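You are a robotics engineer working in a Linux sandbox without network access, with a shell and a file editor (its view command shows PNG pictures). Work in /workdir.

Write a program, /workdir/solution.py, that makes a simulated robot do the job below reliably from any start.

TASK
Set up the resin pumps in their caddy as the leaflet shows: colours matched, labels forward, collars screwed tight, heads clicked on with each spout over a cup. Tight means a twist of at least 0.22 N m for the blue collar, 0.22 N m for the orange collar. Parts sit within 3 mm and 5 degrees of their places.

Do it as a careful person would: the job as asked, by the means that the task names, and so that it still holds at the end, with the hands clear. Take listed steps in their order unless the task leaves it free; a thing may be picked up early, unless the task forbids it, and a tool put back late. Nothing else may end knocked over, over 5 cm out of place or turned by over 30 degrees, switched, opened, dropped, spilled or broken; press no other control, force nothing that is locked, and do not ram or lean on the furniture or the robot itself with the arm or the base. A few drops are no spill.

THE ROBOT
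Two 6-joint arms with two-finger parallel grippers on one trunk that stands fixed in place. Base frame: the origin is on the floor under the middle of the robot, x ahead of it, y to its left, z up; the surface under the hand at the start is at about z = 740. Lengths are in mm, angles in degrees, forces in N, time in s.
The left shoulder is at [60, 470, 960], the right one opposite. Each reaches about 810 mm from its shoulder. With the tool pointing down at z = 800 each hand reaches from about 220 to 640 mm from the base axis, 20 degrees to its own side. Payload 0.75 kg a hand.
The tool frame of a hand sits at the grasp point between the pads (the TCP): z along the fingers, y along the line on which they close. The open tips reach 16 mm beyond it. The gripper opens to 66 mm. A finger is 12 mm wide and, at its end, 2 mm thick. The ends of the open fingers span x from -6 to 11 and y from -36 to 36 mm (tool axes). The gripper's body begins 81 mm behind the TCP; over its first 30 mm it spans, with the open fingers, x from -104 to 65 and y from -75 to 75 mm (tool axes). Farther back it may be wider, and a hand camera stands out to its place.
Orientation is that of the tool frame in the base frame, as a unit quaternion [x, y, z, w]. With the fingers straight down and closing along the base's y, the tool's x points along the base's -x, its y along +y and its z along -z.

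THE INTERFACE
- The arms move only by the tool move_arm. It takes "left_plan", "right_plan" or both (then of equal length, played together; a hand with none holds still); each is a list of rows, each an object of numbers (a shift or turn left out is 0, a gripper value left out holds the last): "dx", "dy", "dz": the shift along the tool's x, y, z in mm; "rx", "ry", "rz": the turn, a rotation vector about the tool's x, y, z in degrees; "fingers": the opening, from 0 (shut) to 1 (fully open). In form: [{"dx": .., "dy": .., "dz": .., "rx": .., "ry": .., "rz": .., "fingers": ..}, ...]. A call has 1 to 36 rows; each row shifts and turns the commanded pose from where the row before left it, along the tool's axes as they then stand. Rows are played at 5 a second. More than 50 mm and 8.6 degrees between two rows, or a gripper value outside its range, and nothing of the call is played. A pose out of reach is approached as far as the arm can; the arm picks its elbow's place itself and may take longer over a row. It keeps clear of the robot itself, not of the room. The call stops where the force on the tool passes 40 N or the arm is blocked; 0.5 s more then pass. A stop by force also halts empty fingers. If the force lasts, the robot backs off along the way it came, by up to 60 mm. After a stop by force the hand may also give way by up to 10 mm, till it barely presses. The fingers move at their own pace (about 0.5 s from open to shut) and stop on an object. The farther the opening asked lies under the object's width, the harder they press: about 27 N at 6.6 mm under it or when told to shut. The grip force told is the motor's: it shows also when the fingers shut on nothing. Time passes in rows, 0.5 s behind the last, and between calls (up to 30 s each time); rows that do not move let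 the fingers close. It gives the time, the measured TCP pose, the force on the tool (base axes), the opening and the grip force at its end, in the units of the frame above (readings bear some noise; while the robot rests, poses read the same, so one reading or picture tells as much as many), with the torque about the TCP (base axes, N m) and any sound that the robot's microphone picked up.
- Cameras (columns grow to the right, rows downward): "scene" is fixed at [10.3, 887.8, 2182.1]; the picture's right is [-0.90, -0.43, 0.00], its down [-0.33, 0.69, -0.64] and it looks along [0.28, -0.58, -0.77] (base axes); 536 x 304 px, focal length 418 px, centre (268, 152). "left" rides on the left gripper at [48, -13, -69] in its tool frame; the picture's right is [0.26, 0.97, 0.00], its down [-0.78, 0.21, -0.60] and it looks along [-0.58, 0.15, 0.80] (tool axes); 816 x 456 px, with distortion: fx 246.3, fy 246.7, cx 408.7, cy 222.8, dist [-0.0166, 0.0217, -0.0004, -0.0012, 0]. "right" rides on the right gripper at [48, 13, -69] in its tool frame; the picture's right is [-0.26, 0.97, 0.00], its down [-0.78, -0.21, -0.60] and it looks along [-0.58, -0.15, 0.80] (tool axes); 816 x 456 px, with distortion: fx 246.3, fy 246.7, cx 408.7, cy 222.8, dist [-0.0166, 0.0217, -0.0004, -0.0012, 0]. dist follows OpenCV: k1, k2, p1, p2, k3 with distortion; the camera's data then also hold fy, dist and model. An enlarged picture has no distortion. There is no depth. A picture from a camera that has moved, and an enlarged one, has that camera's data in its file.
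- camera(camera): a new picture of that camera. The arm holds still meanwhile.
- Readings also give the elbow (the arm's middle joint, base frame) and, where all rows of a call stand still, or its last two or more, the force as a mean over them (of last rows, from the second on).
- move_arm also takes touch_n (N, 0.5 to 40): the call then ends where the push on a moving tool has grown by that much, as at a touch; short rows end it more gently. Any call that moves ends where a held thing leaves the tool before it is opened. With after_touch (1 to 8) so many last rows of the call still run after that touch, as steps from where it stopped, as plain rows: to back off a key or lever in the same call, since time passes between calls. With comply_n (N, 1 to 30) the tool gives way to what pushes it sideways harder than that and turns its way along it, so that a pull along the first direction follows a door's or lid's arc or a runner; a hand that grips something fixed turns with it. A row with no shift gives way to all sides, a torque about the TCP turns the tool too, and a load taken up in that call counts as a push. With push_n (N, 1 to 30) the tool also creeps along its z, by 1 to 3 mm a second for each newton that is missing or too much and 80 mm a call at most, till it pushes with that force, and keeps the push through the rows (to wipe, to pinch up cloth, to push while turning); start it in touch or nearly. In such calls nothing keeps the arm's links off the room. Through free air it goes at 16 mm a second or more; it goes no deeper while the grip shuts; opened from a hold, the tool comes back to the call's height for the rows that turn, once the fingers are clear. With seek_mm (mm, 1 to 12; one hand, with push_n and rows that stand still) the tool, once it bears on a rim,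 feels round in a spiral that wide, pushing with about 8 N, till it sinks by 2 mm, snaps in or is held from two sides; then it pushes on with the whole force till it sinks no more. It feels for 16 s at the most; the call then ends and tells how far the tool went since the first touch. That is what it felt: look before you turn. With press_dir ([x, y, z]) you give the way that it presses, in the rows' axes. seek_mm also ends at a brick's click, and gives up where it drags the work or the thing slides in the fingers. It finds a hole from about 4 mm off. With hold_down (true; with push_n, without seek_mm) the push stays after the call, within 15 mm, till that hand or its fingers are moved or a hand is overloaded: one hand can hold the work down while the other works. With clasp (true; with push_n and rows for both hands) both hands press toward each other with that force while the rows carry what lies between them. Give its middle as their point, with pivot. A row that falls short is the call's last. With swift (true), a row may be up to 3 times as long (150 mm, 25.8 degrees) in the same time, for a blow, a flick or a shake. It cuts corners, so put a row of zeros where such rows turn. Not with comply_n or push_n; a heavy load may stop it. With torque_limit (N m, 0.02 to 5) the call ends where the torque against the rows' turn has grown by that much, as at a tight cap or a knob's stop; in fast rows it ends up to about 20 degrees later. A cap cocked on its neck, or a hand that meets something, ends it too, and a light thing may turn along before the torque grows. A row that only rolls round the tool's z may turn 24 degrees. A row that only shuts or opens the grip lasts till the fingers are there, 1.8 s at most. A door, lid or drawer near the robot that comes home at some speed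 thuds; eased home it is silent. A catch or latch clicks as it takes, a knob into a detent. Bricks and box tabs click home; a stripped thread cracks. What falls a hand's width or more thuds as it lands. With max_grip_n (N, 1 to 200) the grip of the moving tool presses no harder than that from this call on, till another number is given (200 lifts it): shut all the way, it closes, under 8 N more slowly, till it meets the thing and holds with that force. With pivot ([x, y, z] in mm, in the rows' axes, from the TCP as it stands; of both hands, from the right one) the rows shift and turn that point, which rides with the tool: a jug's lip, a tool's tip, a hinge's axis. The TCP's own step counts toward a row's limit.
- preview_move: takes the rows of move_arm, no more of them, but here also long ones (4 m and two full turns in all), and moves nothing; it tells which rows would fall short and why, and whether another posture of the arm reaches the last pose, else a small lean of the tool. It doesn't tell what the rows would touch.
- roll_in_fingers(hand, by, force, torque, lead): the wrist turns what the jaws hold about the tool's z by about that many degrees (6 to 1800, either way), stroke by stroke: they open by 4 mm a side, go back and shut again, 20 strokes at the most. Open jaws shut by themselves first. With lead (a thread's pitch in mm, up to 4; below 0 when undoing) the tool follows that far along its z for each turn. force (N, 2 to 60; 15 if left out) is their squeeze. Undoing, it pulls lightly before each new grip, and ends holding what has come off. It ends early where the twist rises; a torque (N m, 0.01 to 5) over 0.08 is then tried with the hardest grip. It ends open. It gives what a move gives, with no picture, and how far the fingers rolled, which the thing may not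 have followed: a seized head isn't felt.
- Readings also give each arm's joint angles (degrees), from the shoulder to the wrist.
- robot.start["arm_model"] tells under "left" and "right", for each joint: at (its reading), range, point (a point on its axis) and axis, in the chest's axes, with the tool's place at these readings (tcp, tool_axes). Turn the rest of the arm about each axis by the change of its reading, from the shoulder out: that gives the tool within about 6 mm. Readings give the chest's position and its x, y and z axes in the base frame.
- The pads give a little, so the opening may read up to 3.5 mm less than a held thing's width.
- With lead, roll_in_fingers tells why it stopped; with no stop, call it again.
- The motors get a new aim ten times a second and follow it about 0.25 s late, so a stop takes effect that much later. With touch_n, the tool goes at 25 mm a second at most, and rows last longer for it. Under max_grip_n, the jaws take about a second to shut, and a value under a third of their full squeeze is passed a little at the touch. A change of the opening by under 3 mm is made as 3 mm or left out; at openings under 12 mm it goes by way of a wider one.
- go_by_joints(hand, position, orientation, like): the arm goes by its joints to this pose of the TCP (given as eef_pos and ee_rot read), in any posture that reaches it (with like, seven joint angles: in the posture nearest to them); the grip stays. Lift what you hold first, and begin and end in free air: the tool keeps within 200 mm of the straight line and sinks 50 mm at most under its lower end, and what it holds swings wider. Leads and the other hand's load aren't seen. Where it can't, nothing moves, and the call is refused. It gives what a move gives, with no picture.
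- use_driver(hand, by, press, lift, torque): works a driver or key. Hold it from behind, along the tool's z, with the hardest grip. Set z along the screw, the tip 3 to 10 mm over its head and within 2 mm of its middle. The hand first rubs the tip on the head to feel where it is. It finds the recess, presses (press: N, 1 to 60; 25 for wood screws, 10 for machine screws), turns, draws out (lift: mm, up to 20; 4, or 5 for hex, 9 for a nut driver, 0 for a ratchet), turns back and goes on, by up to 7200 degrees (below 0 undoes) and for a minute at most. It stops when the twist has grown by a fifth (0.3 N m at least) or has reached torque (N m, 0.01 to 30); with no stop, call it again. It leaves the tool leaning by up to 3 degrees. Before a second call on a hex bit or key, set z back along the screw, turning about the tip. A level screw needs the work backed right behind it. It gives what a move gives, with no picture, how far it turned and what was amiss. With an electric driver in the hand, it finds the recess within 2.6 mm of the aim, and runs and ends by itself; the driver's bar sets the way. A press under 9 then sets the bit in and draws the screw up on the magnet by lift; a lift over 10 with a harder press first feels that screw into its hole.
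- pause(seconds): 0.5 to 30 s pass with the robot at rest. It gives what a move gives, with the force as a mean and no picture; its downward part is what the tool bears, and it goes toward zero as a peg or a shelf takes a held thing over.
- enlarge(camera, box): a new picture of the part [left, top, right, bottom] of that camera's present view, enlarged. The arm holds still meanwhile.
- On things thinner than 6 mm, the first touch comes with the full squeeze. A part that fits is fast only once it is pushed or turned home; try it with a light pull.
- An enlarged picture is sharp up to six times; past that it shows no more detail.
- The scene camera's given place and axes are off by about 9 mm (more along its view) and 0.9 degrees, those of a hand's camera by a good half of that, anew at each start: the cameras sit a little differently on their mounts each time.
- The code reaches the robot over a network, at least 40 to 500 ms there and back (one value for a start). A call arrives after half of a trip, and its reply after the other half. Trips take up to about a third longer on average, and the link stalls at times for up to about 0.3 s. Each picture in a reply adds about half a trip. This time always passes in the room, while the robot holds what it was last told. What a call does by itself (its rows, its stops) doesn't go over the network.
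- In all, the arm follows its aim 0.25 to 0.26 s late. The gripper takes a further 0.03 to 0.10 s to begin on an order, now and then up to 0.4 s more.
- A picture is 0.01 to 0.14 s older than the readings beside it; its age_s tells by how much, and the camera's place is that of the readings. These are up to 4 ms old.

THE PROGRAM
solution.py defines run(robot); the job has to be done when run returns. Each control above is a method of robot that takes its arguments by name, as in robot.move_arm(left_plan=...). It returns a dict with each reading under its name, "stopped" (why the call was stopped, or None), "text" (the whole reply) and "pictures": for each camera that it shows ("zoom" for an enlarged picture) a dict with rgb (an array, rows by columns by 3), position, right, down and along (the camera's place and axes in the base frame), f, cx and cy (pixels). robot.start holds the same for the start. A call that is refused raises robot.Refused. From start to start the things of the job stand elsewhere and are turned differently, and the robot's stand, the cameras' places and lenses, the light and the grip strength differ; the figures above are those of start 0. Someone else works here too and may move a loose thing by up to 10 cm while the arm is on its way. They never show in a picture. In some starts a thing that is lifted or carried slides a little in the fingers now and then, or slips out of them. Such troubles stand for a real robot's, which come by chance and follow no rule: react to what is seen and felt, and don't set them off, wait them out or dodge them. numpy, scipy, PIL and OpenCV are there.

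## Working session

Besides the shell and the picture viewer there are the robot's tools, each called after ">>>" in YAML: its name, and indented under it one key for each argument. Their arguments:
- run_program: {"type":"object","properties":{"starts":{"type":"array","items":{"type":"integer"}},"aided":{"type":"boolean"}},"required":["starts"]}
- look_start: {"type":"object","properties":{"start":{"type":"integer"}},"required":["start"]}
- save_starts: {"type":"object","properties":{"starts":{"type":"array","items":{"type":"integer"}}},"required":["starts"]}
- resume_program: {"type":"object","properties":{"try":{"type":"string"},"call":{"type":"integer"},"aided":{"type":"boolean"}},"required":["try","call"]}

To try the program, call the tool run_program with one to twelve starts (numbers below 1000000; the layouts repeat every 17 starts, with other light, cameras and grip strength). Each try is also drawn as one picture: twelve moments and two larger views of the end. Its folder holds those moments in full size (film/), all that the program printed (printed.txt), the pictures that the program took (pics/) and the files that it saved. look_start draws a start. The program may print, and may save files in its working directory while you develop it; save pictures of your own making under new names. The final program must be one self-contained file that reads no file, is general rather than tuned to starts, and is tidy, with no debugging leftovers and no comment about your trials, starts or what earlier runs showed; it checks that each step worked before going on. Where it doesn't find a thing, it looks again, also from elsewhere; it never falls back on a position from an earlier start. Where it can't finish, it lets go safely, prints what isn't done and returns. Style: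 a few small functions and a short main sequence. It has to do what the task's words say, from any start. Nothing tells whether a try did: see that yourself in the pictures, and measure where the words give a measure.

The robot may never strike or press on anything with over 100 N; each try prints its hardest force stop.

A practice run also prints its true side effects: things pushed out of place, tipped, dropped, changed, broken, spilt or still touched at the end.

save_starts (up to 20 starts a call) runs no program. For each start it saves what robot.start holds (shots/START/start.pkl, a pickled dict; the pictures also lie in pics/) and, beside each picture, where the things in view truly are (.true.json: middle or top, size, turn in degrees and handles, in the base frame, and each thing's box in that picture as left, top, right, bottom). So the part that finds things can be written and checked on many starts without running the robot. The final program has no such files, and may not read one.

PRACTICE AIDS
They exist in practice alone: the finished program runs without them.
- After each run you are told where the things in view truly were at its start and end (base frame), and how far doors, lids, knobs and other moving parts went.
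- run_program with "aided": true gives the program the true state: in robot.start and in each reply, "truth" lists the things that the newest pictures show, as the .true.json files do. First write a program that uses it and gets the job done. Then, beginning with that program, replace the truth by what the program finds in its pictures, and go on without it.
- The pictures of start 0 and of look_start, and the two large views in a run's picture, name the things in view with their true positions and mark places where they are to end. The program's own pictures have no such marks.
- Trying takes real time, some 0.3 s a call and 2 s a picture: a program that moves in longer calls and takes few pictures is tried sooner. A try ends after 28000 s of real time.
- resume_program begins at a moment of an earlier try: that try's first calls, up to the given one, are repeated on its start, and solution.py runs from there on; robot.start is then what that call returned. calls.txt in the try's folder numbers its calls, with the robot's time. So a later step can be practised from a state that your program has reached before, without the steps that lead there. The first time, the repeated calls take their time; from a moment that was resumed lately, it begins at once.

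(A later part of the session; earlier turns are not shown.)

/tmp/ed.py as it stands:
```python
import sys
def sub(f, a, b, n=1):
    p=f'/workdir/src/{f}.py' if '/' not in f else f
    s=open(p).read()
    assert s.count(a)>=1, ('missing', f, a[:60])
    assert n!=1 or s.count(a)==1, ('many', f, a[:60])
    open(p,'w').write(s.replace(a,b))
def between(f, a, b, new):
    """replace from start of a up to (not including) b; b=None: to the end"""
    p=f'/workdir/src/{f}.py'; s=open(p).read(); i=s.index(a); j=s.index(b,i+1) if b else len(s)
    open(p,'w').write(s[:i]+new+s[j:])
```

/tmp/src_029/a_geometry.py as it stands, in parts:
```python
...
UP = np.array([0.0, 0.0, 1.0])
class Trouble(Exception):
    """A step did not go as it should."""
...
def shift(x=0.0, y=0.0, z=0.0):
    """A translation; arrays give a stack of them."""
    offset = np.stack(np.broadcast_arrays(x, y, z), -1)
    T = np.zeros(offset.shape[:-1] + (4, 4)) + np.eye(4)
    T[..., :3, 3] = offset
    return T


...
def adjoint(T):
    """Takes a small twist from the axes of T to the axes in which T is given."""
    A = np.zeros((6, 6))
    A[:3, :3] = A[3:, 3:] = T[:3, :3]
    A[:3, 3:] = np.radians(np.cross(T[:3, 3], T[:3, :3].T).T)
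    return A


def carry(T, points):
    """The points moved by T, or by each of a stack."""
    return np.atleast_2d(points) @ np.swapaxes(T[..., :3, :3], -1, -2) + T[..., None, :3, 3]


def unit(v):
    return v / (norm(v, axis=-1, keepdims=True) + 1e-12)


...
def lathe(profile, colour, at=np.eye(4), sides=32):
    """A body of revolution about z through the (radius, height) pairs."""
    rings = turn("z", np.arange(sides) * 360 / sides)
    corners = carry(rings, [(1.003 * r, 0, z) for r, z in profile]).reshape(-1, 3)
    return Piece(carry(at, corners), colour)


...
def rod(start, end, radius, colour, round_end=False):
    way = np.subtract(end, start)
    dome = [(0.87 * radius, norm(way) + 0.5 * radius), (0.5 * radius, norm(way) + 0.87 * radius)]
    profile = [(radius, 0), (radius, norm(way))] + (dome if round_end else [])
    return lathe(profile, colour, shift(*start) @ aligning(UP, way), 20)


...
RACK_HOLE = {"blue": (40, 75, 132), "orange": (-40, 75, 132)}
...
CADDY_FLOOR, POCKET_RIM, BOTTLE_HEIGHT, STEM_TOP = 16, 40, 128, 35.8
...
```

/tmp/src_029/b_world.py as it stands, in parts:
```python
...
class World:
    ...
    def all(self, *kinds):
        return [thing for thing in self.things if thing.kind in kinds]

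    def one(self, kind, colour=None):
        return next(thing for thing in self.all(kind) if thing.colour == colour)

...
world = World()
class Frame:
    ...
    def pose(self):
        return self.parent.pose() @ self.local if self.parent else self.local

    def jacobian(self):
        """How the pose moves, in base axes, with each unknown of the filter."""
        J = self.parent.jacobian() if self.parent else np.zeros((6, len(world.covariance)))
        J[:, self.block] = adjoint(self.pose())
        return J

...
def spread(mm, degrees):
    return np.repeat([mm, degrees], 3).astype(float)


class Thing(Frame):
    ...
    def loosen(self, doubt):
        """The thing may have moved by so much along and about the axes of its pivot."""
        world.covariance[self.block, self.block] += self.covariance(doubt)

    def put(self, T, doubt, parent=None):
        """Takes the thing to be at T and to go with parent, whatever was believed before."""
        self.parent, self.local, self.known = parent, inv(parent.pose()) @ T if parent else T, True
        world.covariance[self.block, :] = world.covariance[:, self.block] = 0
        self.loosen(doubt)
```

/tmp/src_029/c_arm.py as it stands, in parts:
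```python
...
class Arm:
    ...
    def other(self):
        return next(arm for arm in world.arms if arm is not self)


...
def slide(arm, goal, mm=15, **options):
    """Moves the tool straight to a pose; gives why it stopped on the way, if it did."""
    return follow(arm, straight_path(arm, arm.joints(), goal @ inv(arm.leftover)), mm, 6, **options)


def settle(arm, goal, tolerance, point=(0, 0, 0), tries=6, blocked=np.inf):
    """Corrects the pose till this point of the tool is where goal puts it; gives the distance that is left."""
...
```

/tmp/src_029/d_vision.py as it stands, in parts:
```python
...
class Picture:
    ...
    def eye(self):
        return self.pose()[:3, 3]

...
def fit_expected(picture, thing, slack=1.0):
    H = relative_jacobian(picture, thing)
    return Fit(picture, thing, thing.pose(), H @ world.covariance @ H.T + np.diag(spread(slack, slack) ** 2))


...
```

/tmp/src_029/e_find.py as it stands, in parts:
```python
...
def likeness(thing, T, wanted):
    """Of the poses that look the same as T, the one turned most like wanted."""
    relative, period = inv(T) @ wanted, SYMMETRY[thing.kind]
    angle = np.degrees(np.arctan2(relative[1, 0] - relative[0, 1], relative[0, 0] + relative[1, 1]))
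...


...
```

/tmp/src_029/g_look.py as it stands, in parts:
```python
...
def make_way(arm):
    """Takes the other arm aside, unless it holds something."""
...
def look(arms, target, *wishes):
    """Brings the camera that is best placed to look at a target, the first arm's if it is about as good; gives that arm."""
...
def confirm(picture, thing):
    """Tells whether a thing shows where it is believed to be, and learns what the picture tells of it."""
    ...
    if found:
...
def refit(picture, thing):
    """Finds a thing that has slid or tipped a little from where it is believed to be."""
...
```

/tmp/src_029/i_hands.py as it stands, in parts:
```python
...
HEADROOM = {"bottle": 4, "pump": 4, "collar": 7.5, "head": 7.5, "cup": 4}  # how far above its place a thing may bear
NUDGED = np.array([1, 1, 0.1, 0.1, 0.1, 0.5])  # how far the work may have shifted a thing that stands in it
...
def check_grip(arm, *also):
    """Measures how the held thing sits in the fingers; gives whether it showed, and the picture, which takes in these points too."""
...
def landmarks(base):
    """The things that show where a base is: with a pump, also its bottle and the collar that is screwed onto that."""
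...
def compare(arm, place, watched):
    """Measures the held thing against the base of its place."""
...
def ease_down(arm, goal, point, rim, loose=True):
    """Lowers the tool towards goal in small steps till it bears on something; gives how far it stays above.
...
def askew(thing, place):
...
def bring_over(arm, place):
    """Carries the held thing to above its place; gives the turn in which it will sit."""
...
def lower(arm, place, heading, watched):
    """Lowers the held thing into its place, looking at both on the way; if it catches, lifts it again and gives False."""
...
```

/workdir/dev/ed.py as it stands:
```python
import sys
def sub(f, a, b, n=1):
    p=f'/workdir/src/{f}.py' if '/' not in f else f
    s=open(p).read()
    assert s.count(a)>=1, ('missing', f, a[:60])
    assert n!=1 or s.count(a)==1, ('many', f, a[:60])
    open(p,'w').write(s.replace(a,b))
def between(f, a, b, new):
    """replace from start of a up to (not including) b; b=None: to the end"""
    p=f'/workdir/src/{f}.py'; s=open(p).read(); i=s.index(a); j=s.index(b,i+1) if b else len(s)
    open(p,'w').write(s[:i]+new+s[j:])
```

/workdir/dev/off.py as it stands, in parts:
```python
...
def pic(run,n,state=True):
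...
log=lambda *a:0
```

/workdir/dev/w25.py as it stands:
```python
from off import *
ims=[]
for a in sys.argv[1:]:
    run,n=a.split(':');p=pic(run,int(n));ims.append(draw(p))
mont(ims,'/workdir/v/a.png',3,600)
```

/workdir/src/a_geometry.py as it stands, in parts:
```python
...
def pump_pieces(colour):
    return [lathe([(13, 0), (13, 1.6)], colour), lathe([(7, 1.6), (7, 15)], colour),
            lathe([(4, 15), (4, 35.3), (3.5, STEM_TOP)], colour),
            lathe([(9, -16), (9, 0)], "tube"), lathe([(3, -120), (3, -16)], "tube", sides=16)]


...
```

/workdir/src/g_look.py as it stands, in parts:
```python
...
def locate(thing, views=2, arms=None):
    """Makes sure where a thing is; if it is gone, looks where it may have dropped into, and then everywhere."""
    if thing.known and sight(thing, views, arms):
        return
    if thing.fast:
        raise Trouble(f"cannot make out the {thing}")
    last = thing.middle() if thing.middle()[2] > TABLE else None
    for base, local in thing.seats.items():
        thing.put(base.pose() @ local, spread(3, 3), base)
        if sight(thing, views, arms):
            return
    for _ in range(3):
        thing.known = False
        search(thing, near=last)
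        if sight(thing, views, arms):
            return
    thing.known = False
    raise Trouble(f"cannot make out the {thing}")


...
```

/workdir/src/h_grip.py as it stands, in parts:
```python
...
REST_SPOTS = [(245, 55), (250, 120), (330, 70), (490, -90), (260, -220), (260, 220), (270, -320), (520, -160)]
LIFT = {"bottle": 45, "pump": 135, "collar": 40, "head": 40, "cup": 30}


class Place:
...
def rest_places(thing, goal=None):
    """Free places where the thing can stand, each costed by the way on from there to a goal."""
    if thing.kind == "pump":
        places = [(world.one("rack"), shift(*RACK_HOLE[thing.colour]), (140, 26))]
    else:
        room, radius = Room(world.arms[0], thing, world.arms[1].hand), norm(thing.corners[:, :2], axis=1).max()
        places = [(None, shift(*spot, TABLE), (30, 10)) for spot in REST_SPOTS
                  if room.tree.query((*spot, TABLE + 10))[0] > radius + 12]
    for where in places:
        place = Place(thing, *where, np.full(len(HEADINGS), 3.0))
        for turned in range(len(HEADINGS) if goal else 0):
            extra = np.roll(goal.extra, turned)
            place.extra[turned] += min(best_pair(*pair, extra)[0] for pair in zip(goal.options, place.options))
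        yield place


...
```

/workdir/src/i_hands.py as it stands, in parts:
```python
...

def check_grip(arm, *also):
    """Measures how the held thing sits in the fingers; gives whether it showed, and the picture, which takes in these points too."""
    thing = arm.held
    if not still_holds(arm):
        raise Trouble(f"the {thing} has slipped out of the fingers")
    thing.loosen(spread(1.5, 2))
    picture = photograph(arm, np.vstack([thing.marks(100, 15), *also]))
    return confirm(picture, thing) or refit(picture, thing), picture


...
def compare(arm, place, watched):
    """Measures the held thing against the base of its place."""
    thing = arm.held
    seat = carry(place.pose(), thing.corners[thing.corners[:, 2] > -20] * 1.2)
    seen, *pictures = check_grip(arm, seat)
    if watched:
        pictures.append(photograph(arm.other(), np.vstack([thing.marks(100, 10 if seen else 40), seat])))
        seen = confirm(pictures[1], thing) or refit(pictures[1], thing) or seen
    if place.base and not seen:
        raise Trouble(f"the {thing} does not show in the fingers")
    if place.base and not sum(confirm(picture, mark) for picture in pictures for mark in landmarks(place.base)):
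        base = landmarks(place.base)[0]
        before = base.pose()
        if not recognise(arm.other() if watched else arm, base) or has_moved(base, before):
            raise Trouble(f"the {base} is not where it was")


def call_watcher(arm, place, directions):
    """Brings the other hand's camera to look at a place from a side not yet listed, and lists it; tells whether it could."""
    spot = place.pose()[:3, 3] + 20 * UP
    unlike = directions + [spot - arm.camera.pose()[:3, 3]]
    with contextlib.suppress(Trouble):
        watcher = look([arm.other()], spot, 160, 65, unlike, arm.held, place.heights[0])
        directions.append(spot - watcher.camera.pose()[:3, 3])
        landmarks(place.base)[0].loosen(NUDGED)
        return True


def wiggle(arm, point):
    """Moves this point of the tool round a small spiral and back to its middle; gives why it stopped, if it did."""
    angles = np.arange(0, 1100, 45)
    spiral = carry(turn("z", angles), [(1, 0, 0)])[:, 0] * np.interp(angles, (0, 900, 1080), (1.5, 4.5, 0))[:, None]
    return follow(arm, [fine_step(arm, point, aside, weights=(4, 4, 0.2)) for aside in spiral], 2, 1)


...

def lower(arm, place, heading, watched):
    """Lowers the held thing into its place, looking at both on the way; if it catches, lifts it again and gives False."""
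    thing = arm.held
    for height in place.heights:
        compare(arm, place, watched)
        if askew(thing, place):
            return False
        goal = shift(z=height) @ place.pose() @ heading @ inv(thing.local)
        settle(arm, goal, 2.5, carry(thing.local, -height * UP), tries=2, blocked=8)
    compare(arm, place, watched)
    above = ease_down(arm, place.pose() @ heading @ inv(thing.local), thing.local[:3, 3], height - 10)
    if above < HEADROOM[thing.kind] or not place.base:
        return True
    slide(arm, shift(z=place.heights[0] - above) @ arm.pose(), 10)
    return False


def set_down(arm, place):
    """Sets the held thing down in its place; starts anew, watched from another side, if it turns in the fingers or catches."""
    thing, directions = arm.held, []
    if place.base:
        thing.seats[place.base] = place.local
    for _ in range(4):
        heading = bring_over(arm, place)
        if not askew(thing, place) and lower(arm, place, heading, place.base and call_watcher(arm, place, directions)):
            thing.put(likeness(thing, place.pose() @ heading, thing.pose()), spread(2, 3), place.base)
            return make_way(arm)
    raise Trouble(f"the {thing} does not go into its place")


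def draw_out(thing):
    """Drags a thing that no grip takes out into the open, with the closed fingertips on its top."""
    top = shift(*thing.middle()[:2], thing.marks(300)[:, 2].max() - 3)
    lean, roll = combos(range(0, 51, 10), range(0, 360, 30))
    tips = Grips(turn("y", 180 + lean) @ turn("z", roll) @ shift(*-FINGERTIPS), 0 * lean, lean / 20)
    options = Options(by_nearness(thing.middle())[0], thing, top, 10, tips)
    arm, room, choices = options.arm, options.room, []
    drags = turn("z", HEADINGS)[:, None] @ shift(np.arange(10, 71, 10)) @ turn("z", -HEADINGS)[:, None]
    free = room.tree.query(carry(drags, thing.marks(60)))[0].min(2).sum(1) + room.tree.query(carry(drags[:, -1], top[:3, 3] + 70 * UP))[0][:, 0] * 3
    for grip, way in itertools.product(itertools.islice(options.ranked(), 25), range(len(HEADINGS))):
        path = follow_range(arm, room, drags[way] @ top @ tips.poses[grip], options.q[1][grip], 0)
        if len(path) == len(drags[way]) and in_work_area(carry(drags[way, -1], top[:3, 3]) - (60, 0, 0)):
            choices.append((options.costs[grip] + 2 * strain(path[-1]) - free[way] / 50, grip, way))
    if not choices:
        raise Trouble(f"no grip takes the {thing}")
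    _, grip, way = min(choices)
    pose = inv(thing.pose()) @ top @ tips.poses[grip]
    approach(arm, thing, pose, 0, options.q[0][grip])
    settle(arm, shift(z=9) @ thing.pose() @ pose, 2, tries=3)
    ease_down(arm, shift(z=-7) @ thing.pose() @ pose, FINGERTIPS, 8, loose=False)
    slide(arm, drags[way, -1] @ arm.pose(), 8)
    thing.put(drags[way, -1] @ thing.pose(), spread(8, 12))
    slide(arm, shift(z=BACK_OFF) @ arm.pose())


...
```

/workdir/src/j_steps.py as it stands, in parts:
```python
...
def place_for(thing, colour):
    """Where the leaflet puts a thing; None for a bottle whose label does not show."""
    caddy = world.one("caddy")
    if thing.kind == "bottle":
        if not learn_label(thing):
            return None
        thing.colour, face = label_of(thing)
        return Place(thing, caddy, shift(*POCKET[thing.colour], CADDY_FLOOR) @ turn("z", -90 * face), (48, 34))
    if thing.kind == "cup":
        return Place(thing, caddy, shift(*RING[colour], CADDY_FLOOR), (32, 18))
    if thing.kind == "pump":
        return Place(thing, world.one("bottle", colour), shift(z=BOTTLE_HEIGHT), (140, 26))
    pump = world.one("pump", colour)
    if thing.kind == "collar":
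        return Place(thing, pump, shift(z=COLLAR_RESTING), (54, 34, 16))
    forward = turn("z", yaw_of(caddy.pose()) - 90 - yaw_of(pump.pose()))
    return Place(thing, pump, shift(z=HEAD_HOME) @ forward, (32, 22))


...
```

View /workdir/v/a.png

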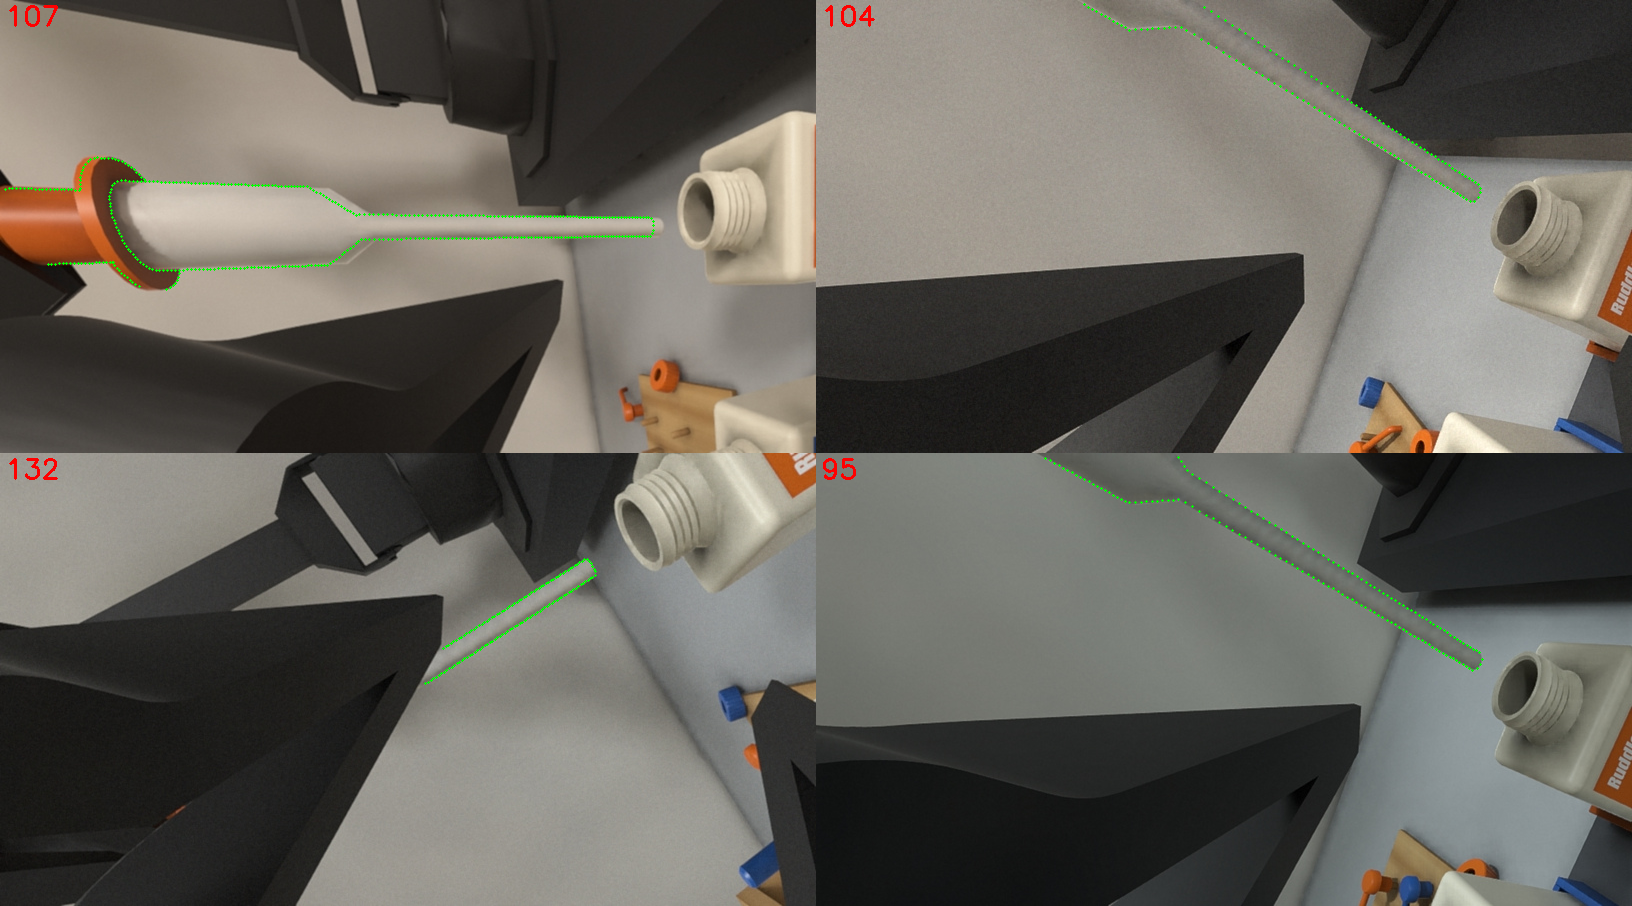

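```bash
cd /workdir/dev; python3 - <<'EOF'
from ed import *
sub('a_geometry','''lathe([(9, -16), (9, 0)], "tube"), lathe([(3, -120), (3, -16)], "tube", sides=16)]''',
'''lathe([(3, -41), (9, -32), (9, 0)], "tube"), rod((0, 0, -41), (0, 0, -117), 3, "tube", True)]''')
sub('i_hands','''def check_grip(arm, *also):''','''def check_grip(arm, *also, slid=1.0):''')
sub('i_hands','''    thing.loosen(spread(1.5, 2))
    picture''','''    thing.loosen(slid * spread(1.5, 2))
    picture''')
sub('i_hands','seen, *pictures = check_grip(arm, seat)','seen, *pictures = check_grip(arm, seat, slid=0.2)')
between('i_hands','def call_watcher','def wiggle','''def vagueness(thing, base):
    """The level direction in which it is least clear where a thing's foot is over a base, as long as the doubt."""
    foot = carry(thing.pose(), thing.corners[:, 2].min() * UP)[0]
    H = (adjoint(shift(*-foot)) @ (thing.jacobian() - base.jacobian()))[:2]
    sizes, ways = np.linalg.eigh(H @ world.covariance @ H.T)
    return np.r_[ways[:, -1], 0] * np.sqrt(sizes[-1])


def call_watcher(arm, place, directions):
    """Brings the other hand's camera to look at a place from a side not yet listed, and lists it; tells whether it could."""
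    spot, vague = place.pose()[:3, 3] + 20 * UP, unit(vagueness(arm.held, place.base))
    unlike = directions + [spot - arm.camera.pose()[:3, 3], vague - 0.45 * UP, -vague - 0.45 * UP]
    with contextlib.suppress(Trouble):
        watcher = look([arm.other()], spot, 160, 65, unlike, arm.held, place.heights[0])
        directions.append(spot - watcher.camera.pose()[:3, 3])
        return True


def size_up(arm, place, directions):
    """Measures the held thing against its place from one side after another till that is clear; tells whether it is watched."""
    watched = False
    landmarks(place.base)[0].loosen(NUDGED)
    for _ in range(3):
        watched = call_watcher(arm, place, directions) or watched
        compare(arm, place, watched)
        log("SITS vague", arm.held, vagueness(arm.held, place.base))
        if norm(vagueness(arm.held, place.base)) < 1.3:
            break
    return watched


''')
between('i_hands','def lower(','def draw_out','''def lower(arm, place, heading, watched):
    """Lowers the held thing into its place, looking at both on the way; if it tips or catches, lifts it again and gives False."""
    thing = arm.held
    for height in place.heights:
        goal = shift(z=height) @ place.pose() @ heading @ inv(thing.local)
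        if askew(thing, place) or settle(arm, goal, 2.5, carry(thing.local, -height * UP), tries=2, blocked=8) > 10:
            break
        compare(arm, place, watched)
    else:
        above = ease_down(arm, place.pose() @ heading @ inv(thing.local), thing.local[:3, 3], height - 10)
        if above < HEADROOM[thing.kind] or not place.base:
            return True
    slide(arm, shift(z=place.heights[0] + place.pose()[2, 3] - thing.pose()[2, 3]) @ arm.pose(), 10)
    return False


def set_down(arm, place):
    """Sets the held thing down in its place; starts anew, watched from another side, if it turns in the fingers or catches."""
    thing, directions = arm.held, []
    if place.base:
        thing.seats[place.base] = place.local
    for _ in range(4):
        heading = bring_over(arm, place)
        if not askew(thing, place) and lower(arm, place, heading, place.base and size_up(arm, place, directions[-1:])):
            thing.put(likeness(thing, place.pose() @ heading, thing.pose()), spread(2, 3), place.base)
            return make_way(arm)
    raise Trouble(f"the {thing} does not go into its place")


''')
sub('i_hands','size_up(arm, place, directions[-1:])','size_up(arm, place, directions)')
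sub('i_hands','''    for _ in range(3):
        watched = call_watcher(arm, place, directions) or watched''','''    for _ in range(3):
        watched = call_watcher(arm, place, directions) or watched''')
sub('i_hands','unlike = directions + [spot','unlike = directions[-2:] + [spot')
sub('j_steps','shift(z=BOTTLE_HEIGHT), (140, 26))','shift(z=BOTTLE_HEIGHT), PUMP_HEIGHTS)')
sub('h_grip','shift(*RACK_HOLE[thing.colour]), (140, 26))','shift(*RACK_HOLE[thing.colour]), PUMP_HEIGHTS)')
sub('h_grip','''"head": 40, "cup": 30}
''','''"head": 40, "cup": 30}
PUMP_HEIGHTS = (140, 128, 106, 26)
''')
EOF
cat > w27.py <<'EOF'
from off import *
for run,n,c in (('029_start41',106,'orange'),('029_start44',88,'blue'),('029_start50',76,'blue'),('029_start43',103,'orange'),('029_start37',131,'orange'),('029_start38',94,'orange')):
    p=pic(run,n);t=world.one('pump',c);b=[x for x in world.all('bottle') if x.colour==c][0]
    print(run,vagueness(t,b),confirm(p,t),vagueness(t,b),end=' ')
    p=pic(run,n+1,False);f=fit_expected(p,t,.5);print(round(f.quality,2),confirm(p,t) or refit(p,t),confirm(p,b),vagueness(t,b), carry(t.pose(),(0,0,-120))-b.pose()[:3,3],'eye',p.eye()-b.pose()[:3,3])
EOF
python3 w27.py
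```

```text
029_start41 [-5.  -2.1  0. ] False [-5.  -2.1  0. ] 0.52 False True [-5.  -2.1  0. ] [[  1.   -0.4 147.8]] eye [ 24.4 134.6 221.7]
029_start44 [1.2 3.1 0. ] True [2.  2.4 0. ] 0.38 False True [2.  2.3 0. ] [[  3.5  -2.8 147.4]] eye [-17.9 138.7 219.2]
029_start50 [-5.4  2.2  0. ] True [2.6 3.1 0. ] 0.36 False True [2.6 3.1 0. ] [[  1.4   1.  147.4]] eye [-25.  138.7 221.7]
029_start43 [0.5 3.1 0. ] False [0.5 3.1 0. ] 0.64 False True [0.4 3.1 0. ] [[  0.5   0.1 147.2]] eye [ 26.6 137.1 221.9]
029_start37 [0.5 3.2 0. ] False [0.5 3.2 0. ] 0.03 False True [0.5 3.2 0. ] [[  0.3  -1.1 148.3]] eye [ 26.5 154.5 193.9]
029_start38 [0.3 3.  0. ] True [0.9 1.  0. ] 0.57 False True [0.8 1.  0. ] [[ -0.2  -0.1 147.4]] eye [ 22.9 136.4 220.8]
```

```bash
cd /workdir/dev; python3 - <<'EOF'
from ed import *
sub('a_geometry','''rod((0, 0, -41), (0, 0, -117), 3, "tube", True)]''','''lathe([(1.2, -120), (3, -117.5), (3, -41)], "tube", sides=16)]''')
EOF
python3 w27.py; grep -n "aligning(" ../src/*.py
```

```text
029_start41 [-9.5 -4.2  0. ] True [-8. -4.  0.] 0.67 True True [0.2 1.5 0. ] [[  5.3   0.7 148. ]] eye [ 24.4 134.6 221.7]
029_start44 [1.2 5.6 0. ] True [3.4 4.2 0. ] 0.67 True True [-0.2  1.3  0. ] [[  1.6  -7.2 147.7]] eye [-17.8 138.7 219.3]
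029_start50 [-10.2   4.2   0. ] True [-9.1  3.1  0. ] 0.57 True True [-0.2  1.4  0. ] [[ -3.6  -6.5 147.6]] eye [-25.  138.7 221.7]
029_start43 [0.9 5.4 0. ] True [0.4 1.6 0. ] 0.75 True True [0.3 1.3 0. ] [[  0.4   0.1 148.1]] eye [ 26.5 137.  221.9]
029_start37 [1.1 5.9 0. ] True [2.9 4.7 0. ] 0.92 True True [0.4 2.3 0. ] [[  0.4  -0.4 147.8]] eye [ 26.5 154.5 193.9]
029_start38 [1.5 5.2 0. ] True [1. 1. 0.] 0.78 True True [0.2 0.9 0. ] [[  0.   -0.3 148.2]] eye [ 22.8 136.3 220.8]
../src/a_geometry.py:81:def aligning(a, b):
../src/a_geometry.py:155:    return lathe(profile, colour, shift(*start) @ aligning(UP, way), 20)
../src/d_vision.py:47:        view = Picture(self.arm, np.zeros((size, size)), norm(local) / pitch, (size / 2, size / 2), aligning(UP, local))
../src/f_plan.py:101:    poses[..., :3, :3] = aligning((poses[..., :3, :3] * axis[..., None, :]).sum(-1), UP)[..., :3, :3] @ poses[..., :3, :3]
```

```bash
cd /workdir; cat src/e_find.py | sed -n 1,175p; W=100 dev/ls_ 029_start41 313 | cut -c1-1500
```

```text
# ---------------------------------------------------------------- finding things

# For each kind: the turn about its z after which it looks the same (0 if round),
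# and the ways in which it may lie, as turns about its y and x.
SYMMETRY = {"caddy": 360, "rack": 360, "board": 180,
            "bottle": 90, "pump": 0, "collar": 0, "head": 360, "cup": 0}
LIES = {"bottle": [(0, 0), (90, 0), (62, 0)], "cup": [(0, 0), (83, 0), (180, 0)], "pump": [(95, 0)],
        "collar": [(0, 0), (22, 0), (180, 0), (90, 0)], "head": [(9, 0), (0, 180), (0, 95), (0, -95)]}
FLAT = np.array([25, 25, 0.3, 0.05, 0.05, 10])


def shows(thing):
    """The colours by which a thing is recognised, the most telling first."""
    unused = ("hole", "tube") + COLOURS * (thing.kind == "bottle")
    colours = [piece.colour for piece in thing.pieces if piece.colour not in unused]
    return sorted(set(colours), key=lambda colour: (colour in ("dark", "white"), colours.index(colour)))


def evidence(picture, valid, thing, distance, step=1):
    """For each pixel and colour of the thing: 1 for it, -1 against it, 0 if other things tell."""
    pixels = picture.grid(step)
    logs, others = picture.sample(pixels), posed(world.solids(thing))
    depth, colour = (a.reshape(pixels.shape[:2]) for a in cast(picture.eye(), picture.rays(pixels.reshape(-1, 2)), others))
    blind = ~valid | (depth < distance) | np.isin(colour, ("paper", "finger", "robot"))
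    coloured = sum(share(logs, other) for other in ("blue", "orange", "yellow")) > 0.4
    layers = []
    for wanted in shows(thing):
        taken = np.isin(colour, (wanted, "cream") if wanted in (*COLOURS, "wood") else wanted)
        hidden = blind | coloured & (wanted in ("cream", "wood"))
        mute = cv2.dilate(np.uint8(taken), np.ones((5, 5))) | cv2.dilate(np.uint8(hidden), np.ones((3, 3)))
        layers.append((2 * share(logs, wanted) - 1) * (mute == 0))
    return np.float32(np.dstack(layers))


def likely_spots(picture, thing, near=None):
    """Places on the table where the thing's colour shows and nothing known explains it."""
    pixels, eye = picture.grid(4), picture.eye()
    level = TABLE + min(thing.centre[2], 40)
    spots = on_level(eye, picture.rays(pixels.reshape(-1, 2)), level).reshape(*pixels.shape[:2], 3)
    distance = norm(spots - eye, axis=2)
    wanted = in_work_area(spots) & (distance < 800)
    if near is not None:
        wanted &= norm(spots - near, axis=2) < 110 + thing.radius
    votes = evidence(picture, wanted, thing, distance - 60, 4)[..., 0]
    chosen = cv2.medianBlur(votes, 3) > 0.2
    spots, areas, found = spots[chosen], (4 * distance[chosen] / picture.f) ** 2, []
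    while len(found) < 6 and areas.sum() > 0:
        trials = spots[areas > 0][::np.count_nonzero(areas) // 150 + 1]
        weights = areas * (norm(trials[:, None] - spots, axis=2) < thing.radius)
        weights = weights[weights.sum(1).argmax()]
        if weights.sum() < min(0.1 * thing.radius ** 2, 300):
            break
        found.append(weights @ spots / weights.sum())
        areas = areas * (norm(spots - found[-1], axis=1) > 0.9 * thing.radius)
    return found


def stencil(view, thing, T):
    """The thing's colours in this view with a rim of opposite sign, cut to size, and the cut's corner."""
    colours, canvas = shows(thing), np.zeros(view.size[::-1], np.uint8)
    ends = np.cumsum([len(piece.corners) for piece in thing.pieces])
    pixels = np.split(np.int32(16 * (view.pixels(carry(T, thing.corners)) - 0.5).clip(-500, 500)), ends[:-1])
    eye = carry(inv(T), view.eye())[0]
    for piece, corners in zip(thing.pieces, pixels):
        if piece.colour in colours:
            cv2.fillConvexPoly(canvas, cv2.convexHull(corners), colours.index(piece.colour) + 1, shift=4)
        elif piece.colour == "hole" and thing.kind != "head" and (eye[2] - piece.centre[2]) * (piece.centre[2] - 1) > 0:
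            cv2.fillConvexPoly(canvas, cv2.convexHull(corners), 9, shift=4)
    x, y, width, height = cv2.boundingRect(cv2.dilate(canvas, np.ones((7, 7))))
    canvas, layers, weights = canvas[y:y + height, x:x + width], [], []
    for index in range(len(colours)):
        inside = np.uint8(canvas == index + 1)
        rim = cv2.dilate(inside, np.ones((7, 7))) * (canvas != index + 1) * (canvas != 9)
        layers.append(inside / max(inside.sum(), 1) * 0.6 - rim / max(rim.sum(), 1) * 0.4)
        weights.append(np.sqrt(inside.sum() + 1))
    return np.float32(np.dstack(layers) * weights / sum(weights)), (x, y)


def lies(thing):
    """The thing turned every way in which it may lie about its most telling part, and that part's height."""
    telling = np.vstack([piece.corners for piece in thing.pieces if piece.colour == shows(thing)[0]])
    for number, (pitch, roll) in enumerate(LIES.get(thing.kind, [(0, 0)])):
        R = turn("y", pitch) @ turn("x", roll) @ shift(*-ball_around(telling)[0])
        period = 360 if pitch % 180 else SYMMETRY[thing.kind]
        for yaw in range(0, period or 1, 30 if thing.kind == "collar" else 10):
            yield number, turn("z", yaw) @ R, TABLE + 4 * (thing.kind in LIES) - carry(R, thing.corners)[:, 2].min()


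def guesses(picture, thing, spot):
    """For each way of lying, the poses near a spot that match the colours best: (score, pose)."""
    view, valid = picture.towards(spot, thing.radius / 26, 104)
    eye = view.eye()
    votes, found = evidence(view, valid, thing, norm(spot - eye) - min(thing.radius, 30)), []
    for number, R, height in lies(thing):
        middle = on_level(eye, unit(spot - eye)[None], height)
        kernel, corner = stencil(view, thing, shift(*middle[0]) @ R)
        _, score, _, place = cv2.minMaxLoc(cv2.matchTemplate(votes, kernel, cv2.TM_CCORR))
        middle = on_level(eye, view.rays(view.centre + [np.subtract(place, corner)]), height)
        found.append((score, number, shift(*middle[0]) @ R))
    best = []
    for score, number, T in sorted(found, key=lambda guess: -guess[0]):
        rivals = [other for _, kind, other in best if kind == number]
        if len(rivals) < 2 and all(abs(wrap(yaw_of(T @ inv(other)))) > 35 for other in rivals):
            best.append((score, number, T))
    return [(score, T) for score, _, T in best]


def match(picture, thing, T):
    """How well the colours agree with this pose, from -1 to 1, and how much of it they can tell."""
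    middle = carry(T, thing.centre)[0]
    view, valid = picture.towards(middle, thing.radius / 36, 96)
    votes = evidence(view, valid, thing, norm(middle - view.eye()) - min(thing.radius, 30))
    kernel, (x, y) = stencil(view, thing, T)
    votes = votes[y:y + kernel.shape[0], x:x + kernel.shape[1]]
    told = (np.abs(kernel) * (votes != 0)).sum()
    return (kernel * votes).sum() / (told + 0.05), told


def label_of(bottle):
    """The colour of a bottle's label and the face that bears it; nothing if it has not been seen."""
    face, colour = np.unravel_index(bottle.labels[:, :2].argmax(), (4, 2))
    return (COLOURS[colour], face) if bottle.labels[face, colour] > max(12, bottle.labels[face, 2]) else ()


def read_label(picture, thing, T):
    """Counts the blue, orange and blank points on each face, if the thing at T is a bottle."""
    x, z = combos(np.linspace(-19, 19, 7), np.linspace(34, 85, 9))
    eye, others, counts = picture.eye(), posed(world.solids(thing)), np.zeros((4, 3))
    for face, side in enumerate(T @ turn("z", (0, 90, 180, 270)) if thing.kind == "bottle" else ()):
        points = carry(side, np.c_[x, np.full(len(x), -28), z])
        pixels, rays = picture.pixels(points), unit(points - eye)
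        shown = picture.holds(pixels) & (rays @ side[:3, 1] > 0.2) & (cast(eye, rays, others)[0] > norm(points - eye, axis=1))
        votes = [share(picture.sample(pixels[None])[0], colour)[shown].sum() for colour in COLOURS]
        counts[face] = votes + [shown.sum() - sum(votes)]
    return counts


def set_label(thing, counts):
    """Believes these counts, and gives a bottle's model the label that they show."""
    before, thing.labels = label_of(thing), counts
    if label_of(thing) != before:
        thing.shape(bottle_pieces(*label_of(thing)))


def label_guesses(picture, bottle):
    """The poses of a bottle that would explain a four-cornered patch of colour as its label."""
    lens = np.array([(picture.f, 0, picture.centre[0] - 0.5), (0, picture.f, picture.centre[1] - 0.5), (0, 0, 1)])
    masks = [np.uint8(share(picture.logs, colour) > 0.5) for colour in COLOURS]
    for patch in (patch for mask in masks for patch in cv2.findContours(mask, cv2.RETR_EXTERNAL, cv2.CHAIN_APPROX_SIMPLE)[0]):
        hull = cv2.convexHull(patch, clockwise=True)
        corners = np.float64(cv2.approxPolyDP(hull, 0.04 * cv2.arcLength(hull, True), True))
        for first in range(4 if len(corners) == 4 and cv2.contourArea(patch) > 400 else 0):
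            _, turns, shifts, errors = cv2.solvePnPGeneric(LABEL, np.roll(corners, first, 0), lens, None, flags=cv2.SOLVEPNP_SQPNP)
            T = picture.pose() @ twist(np.r_[shifts[0][:, 0], np.degrees(turns[0][:, 0])])
            seen_already = any(norm(carry(T, bottle.centre) - other.middle()) < 45 for other in world.solids(bottle))
            if errors[0, 0] < 3 and plausible(bottle, T) and not seen_already:
                yield T


def discover(picture, thing, near=None):
    """The best fit of the thing anywhere in the picture, or near a point; None if none is convincing.

    A bottle in front of the leaflet, which has its colour, is told by its label.
    """
    found = [guess for spot in likely_spots(picture, thing, near) for guess in guesses(picture, thing, spot)]
    found.sort(key=lambda guess: -guess[0])
    starts = [(T, 0) for score, T in found[:6] if score > max(0.25, found[0][0] - 0.25)]
    starts += [(T, 0.85) for T in label_guesses(picture, thing)] if thing.kind == "bottle" else []
    doubt = np.diag(spread(2 + thing.radius / 12, 7 if thing.kind in LIES else 3) ** 2)
    best, most, counts = None, 0.6, thing.labels
    for T, credit in starts:
        for covariance in (doubt, doubt / 2):
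            set_label(thing, read_label(picture, thing, T))
            fit = Fit(picture, thing, T, covariance)
            T = fit.T

[313] !! install the right hand ran into something [313] recover [320] refit 0 [324] refit 0 [327] refit 1 [328] refit 0 [333] wiggle right  [337] ease 26.7 [344] refit 0 [346] refit 0 [347] refit 0 [350] refit 0 [351] refit 0 [354] refit 0 [357] refit 0 [358] ease -3.0 [359] move_arm right 2 {} [577.9, -312.2, 876.8] F [-1.5, 0.0, 13.0] w 24.3 heard: thud 
[360] install orange pump orange [362] refit 0 [365] refit 0 [368] refit 0 [371] refit 0 [374] refit 0 [377] refit 0 [380] refit 0 [383] refit 0 [386] refit 0 [387] scan 15 [465] refit 1 [465] SITS orange pump [308. -125.4 84.1 0. ] [465] plan 3.9 right w8.0 h210 lean-60 at[-3.7 -2.2 29.5] None [271.2 -101.4 884.5] 
[475] !! install the fingers did not get hold of the orange pump [475] recover 
[475] install orange pump orange [477] SITS orange pump [310.7 -123.7 84.1 0. ] [477] plan 4.3 right w14.0 h210 lean-70 at[-4.1 -2.3 10.7] None [271.2 -101.3 884.5] 
[485] !! install the fingers did not get hold of the orange pump [485] recover 
[485] install orange pump orange [487] SITS orange pump [313.9 -123.5 84. 0. ] [487] plan 6.0 right w8.0 h225 lean-70 at[-3.3 -3.3 28.7] None [271.2 -101.4 884.5] 
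[497] !! install the fingers did not get hold of the orange pump [497] recover [498] real 580 
```

```bash
cd /workdir; W=150 dev/lg 029_start41 465 497 | grep -v "fine\|PIC\|>> \|^\[[0-9]*\] $"; cd dev; python3 w25.py $(grep -E "^\[(466|467|468|469|470|471) .*PIC" ../runs/029_start41/log.txt | awk '{print "029_start41:"$4}') 029_start41:160
```

```text
[465] orange pump q 0.72 seen 1.00 chi 1 [-2.7 -1.2 -3.1] tilt 84/85 yaw 126/-82
[465] << refit 1
[465] SITS orange pump [308. -125.4 84.1 0. ]
[465] << plan 3.9 right w8.0 h210 lean-60 at[-3.7 -2.2 29.5] None [271.2 -101.4 884.5] cpu 0.2
[466] right 17 [451.4, -294.2, 804.4] F [0.9, -0.3, 2.8] w 27.5 
[467] orange pump q 0.81 seen 0.87 chi 1 [-1.7 -1.6 -2.2] tilt 85/85 yaw 124/-82
[468] right 5 [459.8, -297.6, 787.2] F [-4.6, -2.5, 3.6] w 27.5 
[469] orange pump q 0.80 seen 0.93 chi 2 [-1.6 -1.6 -1.9] tilt 85/85 yaw 122/-82
[470] right 5 [470.5, -302.5, 770.0] F [-9.5, -2.7, 11.2] w 27.0 
[471] right 3 [474.0, -301.6, 770.0] F [-8.7, -1.9, 15.0] w 26.7 
[472] right 4 [474.2, -301.5, 769.9] F [-2.2, 0.9, 14.6] w 26.7 
[473] right 3 [474.0, -301.6, 769.8] F [1.5, 3.1, 16.4] w 26.7 
[474] right 2 [474.0, -301.6, 769.8] F [1.7, 3.3, 16.2] w 26.7 
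[475] right 6 [445.7, -302.0, 792.7] F [6.6, 4.1, -4.8] w 27.5 
[475] !! pick_up the fingers did not get hold of the orange pump
[475] !! install the fingers did not get hold of the orange pump
[476] right 12 [505.8, -322.4, 881.6] F [-1.4, 0.0, -4.5] w 65.6 
[477] orange pump q 0.78 seen 1.00 chi 0 [-3.1 -1.3 -1.5] tilt 84/85 yaw 122/-81
[477] SITS orange pump [310.7 -123.7 84.1 0. ]
[477] << plan 4.3 right w14.0 h210 lean-70 at[-4.1 -2.3 10.7] None [271.2 -101.3 884.5] cpu 0.1
[478] right 12 [480.7, -292.3, 804.8] F [-4.3, -2.5, 2.5] w 33.5 
[479] orange pump q 0.80 seen 0.97 chi 1 [-2.5 -1.2 -1.7] tilt 84/85 yaw 120/-81
[480] right 6 [485.1, -300.6, 786.5] F [0.9, 1.6, 3.3] w 33.5 
[481] orange pump q 0.80 seen 0.99 chi 1 [-2.5 -1.2 -1.6] tilt 84/85 yaw 120/-81
[482] right 5 [493.8, -298.6, 770.5] F [-9.4, -1.5, 10.2] w 32.9 
[483] right 4 [495.4, -298.9, 770.4] F [-3.7, 3.8, 13.7] w 32.7 
[484] right 2 [495.4, -298.9, 770.4] F [-3.7, 3.3, 13.7] w 32.7 
[485] right 6 [480.3, -297.5, 802.3] F [6.8, 3.7, -4.7] w 33.5 
[485] !! pick_up the fingers did not get hold of the orange pump
[485] !! install the fingers did not get hold of the orange pump
[486] right 12 [506.8, -324.4, 881.4] F [5.2, 1.9, -3.3] w 65.6 
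[487] orange pump q 0.74 seen 1.00 chi 1 [-3.2 -1.9 -1.4] tilt 84/85 yaw 125/-79
[487] SITS orange pump [313.9 -123.5 84. 0. ]
[487] << plan 6.0 right w8.0 h225 lean-70 at[-3.3 -3.3 28.7] None [271.2 -101.4 884.5] cpu 0.5
[488] right 14 [461.4, -287.6, 801.0] F [-7.1, -6.6, 2.0] w 27.5 
[489] orange pump q 0.77 seen 0.90 chi 2 [-2.6 -1.9 -1.3] tilt 84/85 yaw 123/-79
[490] right 5 [467.0, -300.2, 785.1] F [1.5, 1.0, 2.3] w 27.5 
[491] orange pump q 0.77 seen 0.88 chi 2 [-2.6 -1.7 -1.4] tilt 85/85 yaw 122/-79
[492] right 5 [473.7, -307.3, 770.2] F [-3.3, 2.2, 10.4] w 26.7 
[493] right 3 [474.2, -307.6, 769.7] F [-6.3, 3.4, 18.4] w 25.9 
[494] right 3 [474.2, -307.5, 769.2] F [-7.2, 3.0, 23.6] w 25.4 
[495] right 3 [476.3, -307.4, 769.1] F [-15.3, -1.2, 27.3] w 25.1 
[496] right 2 [476.4, -307.4, 769.1] F [-15.2, -1.7, 27.3] w 24.8 
[497] right 6 [462.1, -297.2, 788.4] F [2.3, 1.3, -4.8] w 27.5 
[497] !! pick_up the fingers did not get hold of the orange pump
[497] !! install the fingers did not get hold of the orange pump
```

View /workdir/v/a.png

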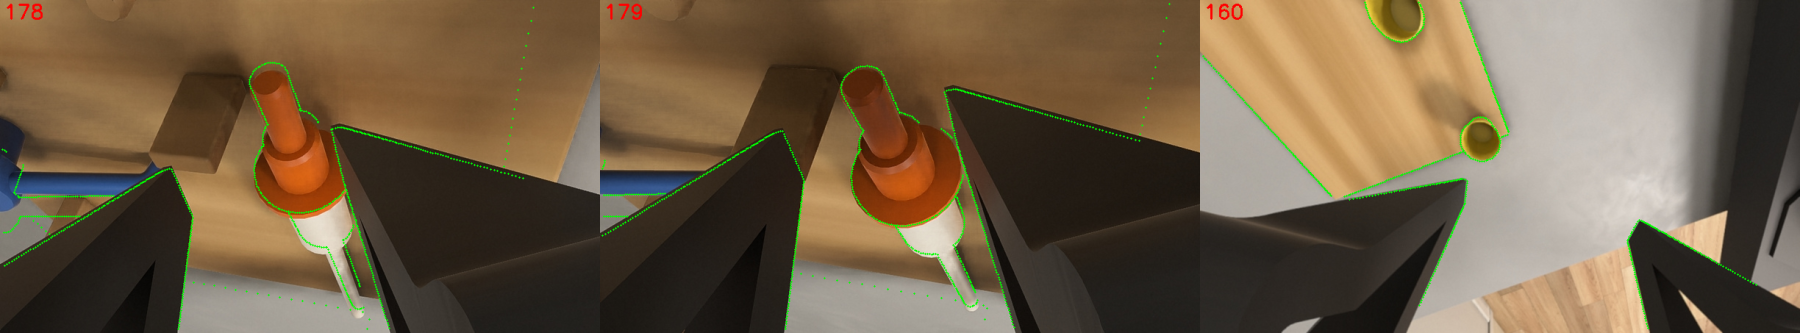

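```bash
cd /workdir; sed -n '/^def rack_pieces/,/^def board_pieces/p' src/a_geometry.py; for s in 37 43; do grep -n "did not get hold" runs/029_start$s/log.txt | grep pick_up; done; W=140 dev/ls_ 029_start43 300 520 | cut -c1-900
```

```text
def rack_pieces(*hanging):
    """The pump rack, with the tops of the pumps of these colours."""
    pieces = board_pieces() + [box((-75, 75), (55, 95), (114, 132), "wood")]
    pieces += [Piece(piece.corners + RACK_HOLE[colour], colour) for colour in hanging for piece in pump_pieces(colour)[:3]]
    pieces += [box(xs, (55, 95), (8, 114), "wood") for xs in ((-75, -65), (65, 75))]
    for x in (-15, 60):
        pieces += [lathe([(4, 8), (4, 30)], "wood", shift(x, -54), 12),
                   box((x - 8, x + 8), (-17, -11), (8, 32), "wood")]
    return pieces


def leaflet_pieces():
    return [Piece([(x, y + back, z) for x in (-210, 210) for y, z in ((-96.5, 0), (45, 263))
                   for back in (0, 3)], "paper")]


def bottle_pieces(colour=None, face=0):
    """A bottle, with a label of this colour on one of its four faces if that is known."""
    label = carry(turn("z", 90 * face), np.vstack([LABEL, LABEL - (0, 0.2, 0)]))
    return [box((-28, 28), (-28, 28), (0, 108.5), "cream", 4.4),
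            lathe([(13.7, 108.5), (13.7, 125.5), (13.2, BOTTLE_HEIGHT)], "cream"),
            hole(10.4, BOTTLE_HEIGHT)] + ([Piece(label, colour)] if colour else [])


def pump_pieces(colour):
    return [lathe([(13, 0), (13, 1.6)], colour), lathe([(7, 1.6), (7, 15)], colour),
            lathe([(4, 15), (4, 35.3), (3.5, STEM_TOP)], colour),
            lathe([(3, -41), (9, -32), (9, 0)], "tube"), lathe([(1.2, -120), (3, -117.5), (3, -41)], "tube", sides=16)]


def collar_pieces(colour):
    return [lathe([(17.85, 0), (17.85, 16.4), (17, 17.5)], colour), hole(7.6, 17.5), hole(14.5, 0)]


def head_pieces(colour):
    return [lathe([(8.5, 0), (8.5, 12.5)], colour), hole(5.1, 0),
            lathe([(8.5, 12.5), (13, 15.4), (13, 21.5), (11.8, 25)], colour),
            rod((8, 0, 20.2), (58.2, 0, 18), 3.5, colour, round_end=True),
            rod((58.2, 0, 18), (62.4, 0, 7.8), 3.5, colour)]


def cup_pieces():
    return [lathe([(13.8, 0), (19, 42.3)], "yellow")]


def hand_pieces(side, opening):
    """Fingers, rail, motor, wrist, camera and housing of the hand on this side of the robot."""
    housing = [(x, y, z) for y in (-23, 23) for x, z in ((-100, -102), (-114, -126), (-74, -153), (-56, -122))]
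    pieces = [box((-22, 26), (-75, 75), (-99, -73), "robot"), box((-60, 24), (-25, 25), (-142, -99), "robot"),
              lathe([(36, -230), (36, -142)], "robot", sides=8), Piece(housing, "robot"),
              box((40, 65), (-13 * side - 12, -13 * side + 12), (-92, -70), "robot")]
    for sign in (-1, 1):
        sections = [[(x, sign * (y + opening / 2), z) for x in xs for y in ys] for z, xs, ys in FINGER]
        pieces += [Piece(sections[0] + sections[1], "finger"), Piece(sum(sections[1:], []), "robot")]
    return pieces


976:[485 t820] !! pick_up the fingers did not get hold of the orange collar
804:[393 t671] !! pick_up the fingers did not get hold of the orange collar
834:[405 t688] !! pick_up the fingers did not get hold of the orange collar
864:[417 t706] !! pick_up the fingers did not get hold of the orange collar
[302] SITS orange pump [1.7 -2. 0.1 -0. ] 
[302] install blue collar blue [304] SITS blue collar [345.1 -134.1 16.5 0. ] [304] plan 2.0 right w35.7 h270 lean-30 at[-0. -2.5 14.3] None [380.8 -85.5 879.3] [335] ease 0.8 [340] SITS blue collar [1.1 0.3 0.6 0. ] 
[340] tighten blue collar [379] SITS screwed True 1.5444826318773277 0.7429335259595371 
[379] install orange collar orange [381] SITS orange collar [248.4 -131.1 0.1 0. ] [381] plan 2.6 right w35.7 h105 lean-10 at[0. 0. 10.] None [270.4 -97. 880.2] 
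[393] !! install the fingers did not get hold of the orange collar [393] recover 
[393] install orange collar orange [395] SITS orange collar [248.6 -130.6 0.5 0. ] [395] plan 4.5 right w35.7 h345 lean-10 at[0. 0. 10.] None [270.4 -97. 880.2] 
[405] !! install the fingers did not get hold of the orange collar [405] recover 
[405] install orange collar orange [407] SITS orange collar [248.7 -130.9 0.2 0. ] [407] plan 6.6 right w35.7 h330 lean-10 at[0. 0. 10.] None [270.3 -97.1 880.2] 
[417] !! install the fingers did not get hold of the orange collar [417] recover 
[417] install orange collar orange [419] SITS orange collar [249.3 -130.9 0.1 0. ] [419] plan 8.6 right w35.7 h150 lean-40 at[0. 0. 10.] None [270.3 -97.1 880.2] [457] ease -0.2 [462] SITS orange collar [0.4 0.7 1. 0. ] 
[462] tighten orange collar [507] SITS screwed True 0.5936564187254145 0.6991849693215825 
[507] install blue head blue [509] SITS blue head [244.1 -150.8 2. -97.7] [509] plan 0.0 right w26.0 h45 lean0 at[0. 0. 19.] None [381. -85.6 907.4] 
```

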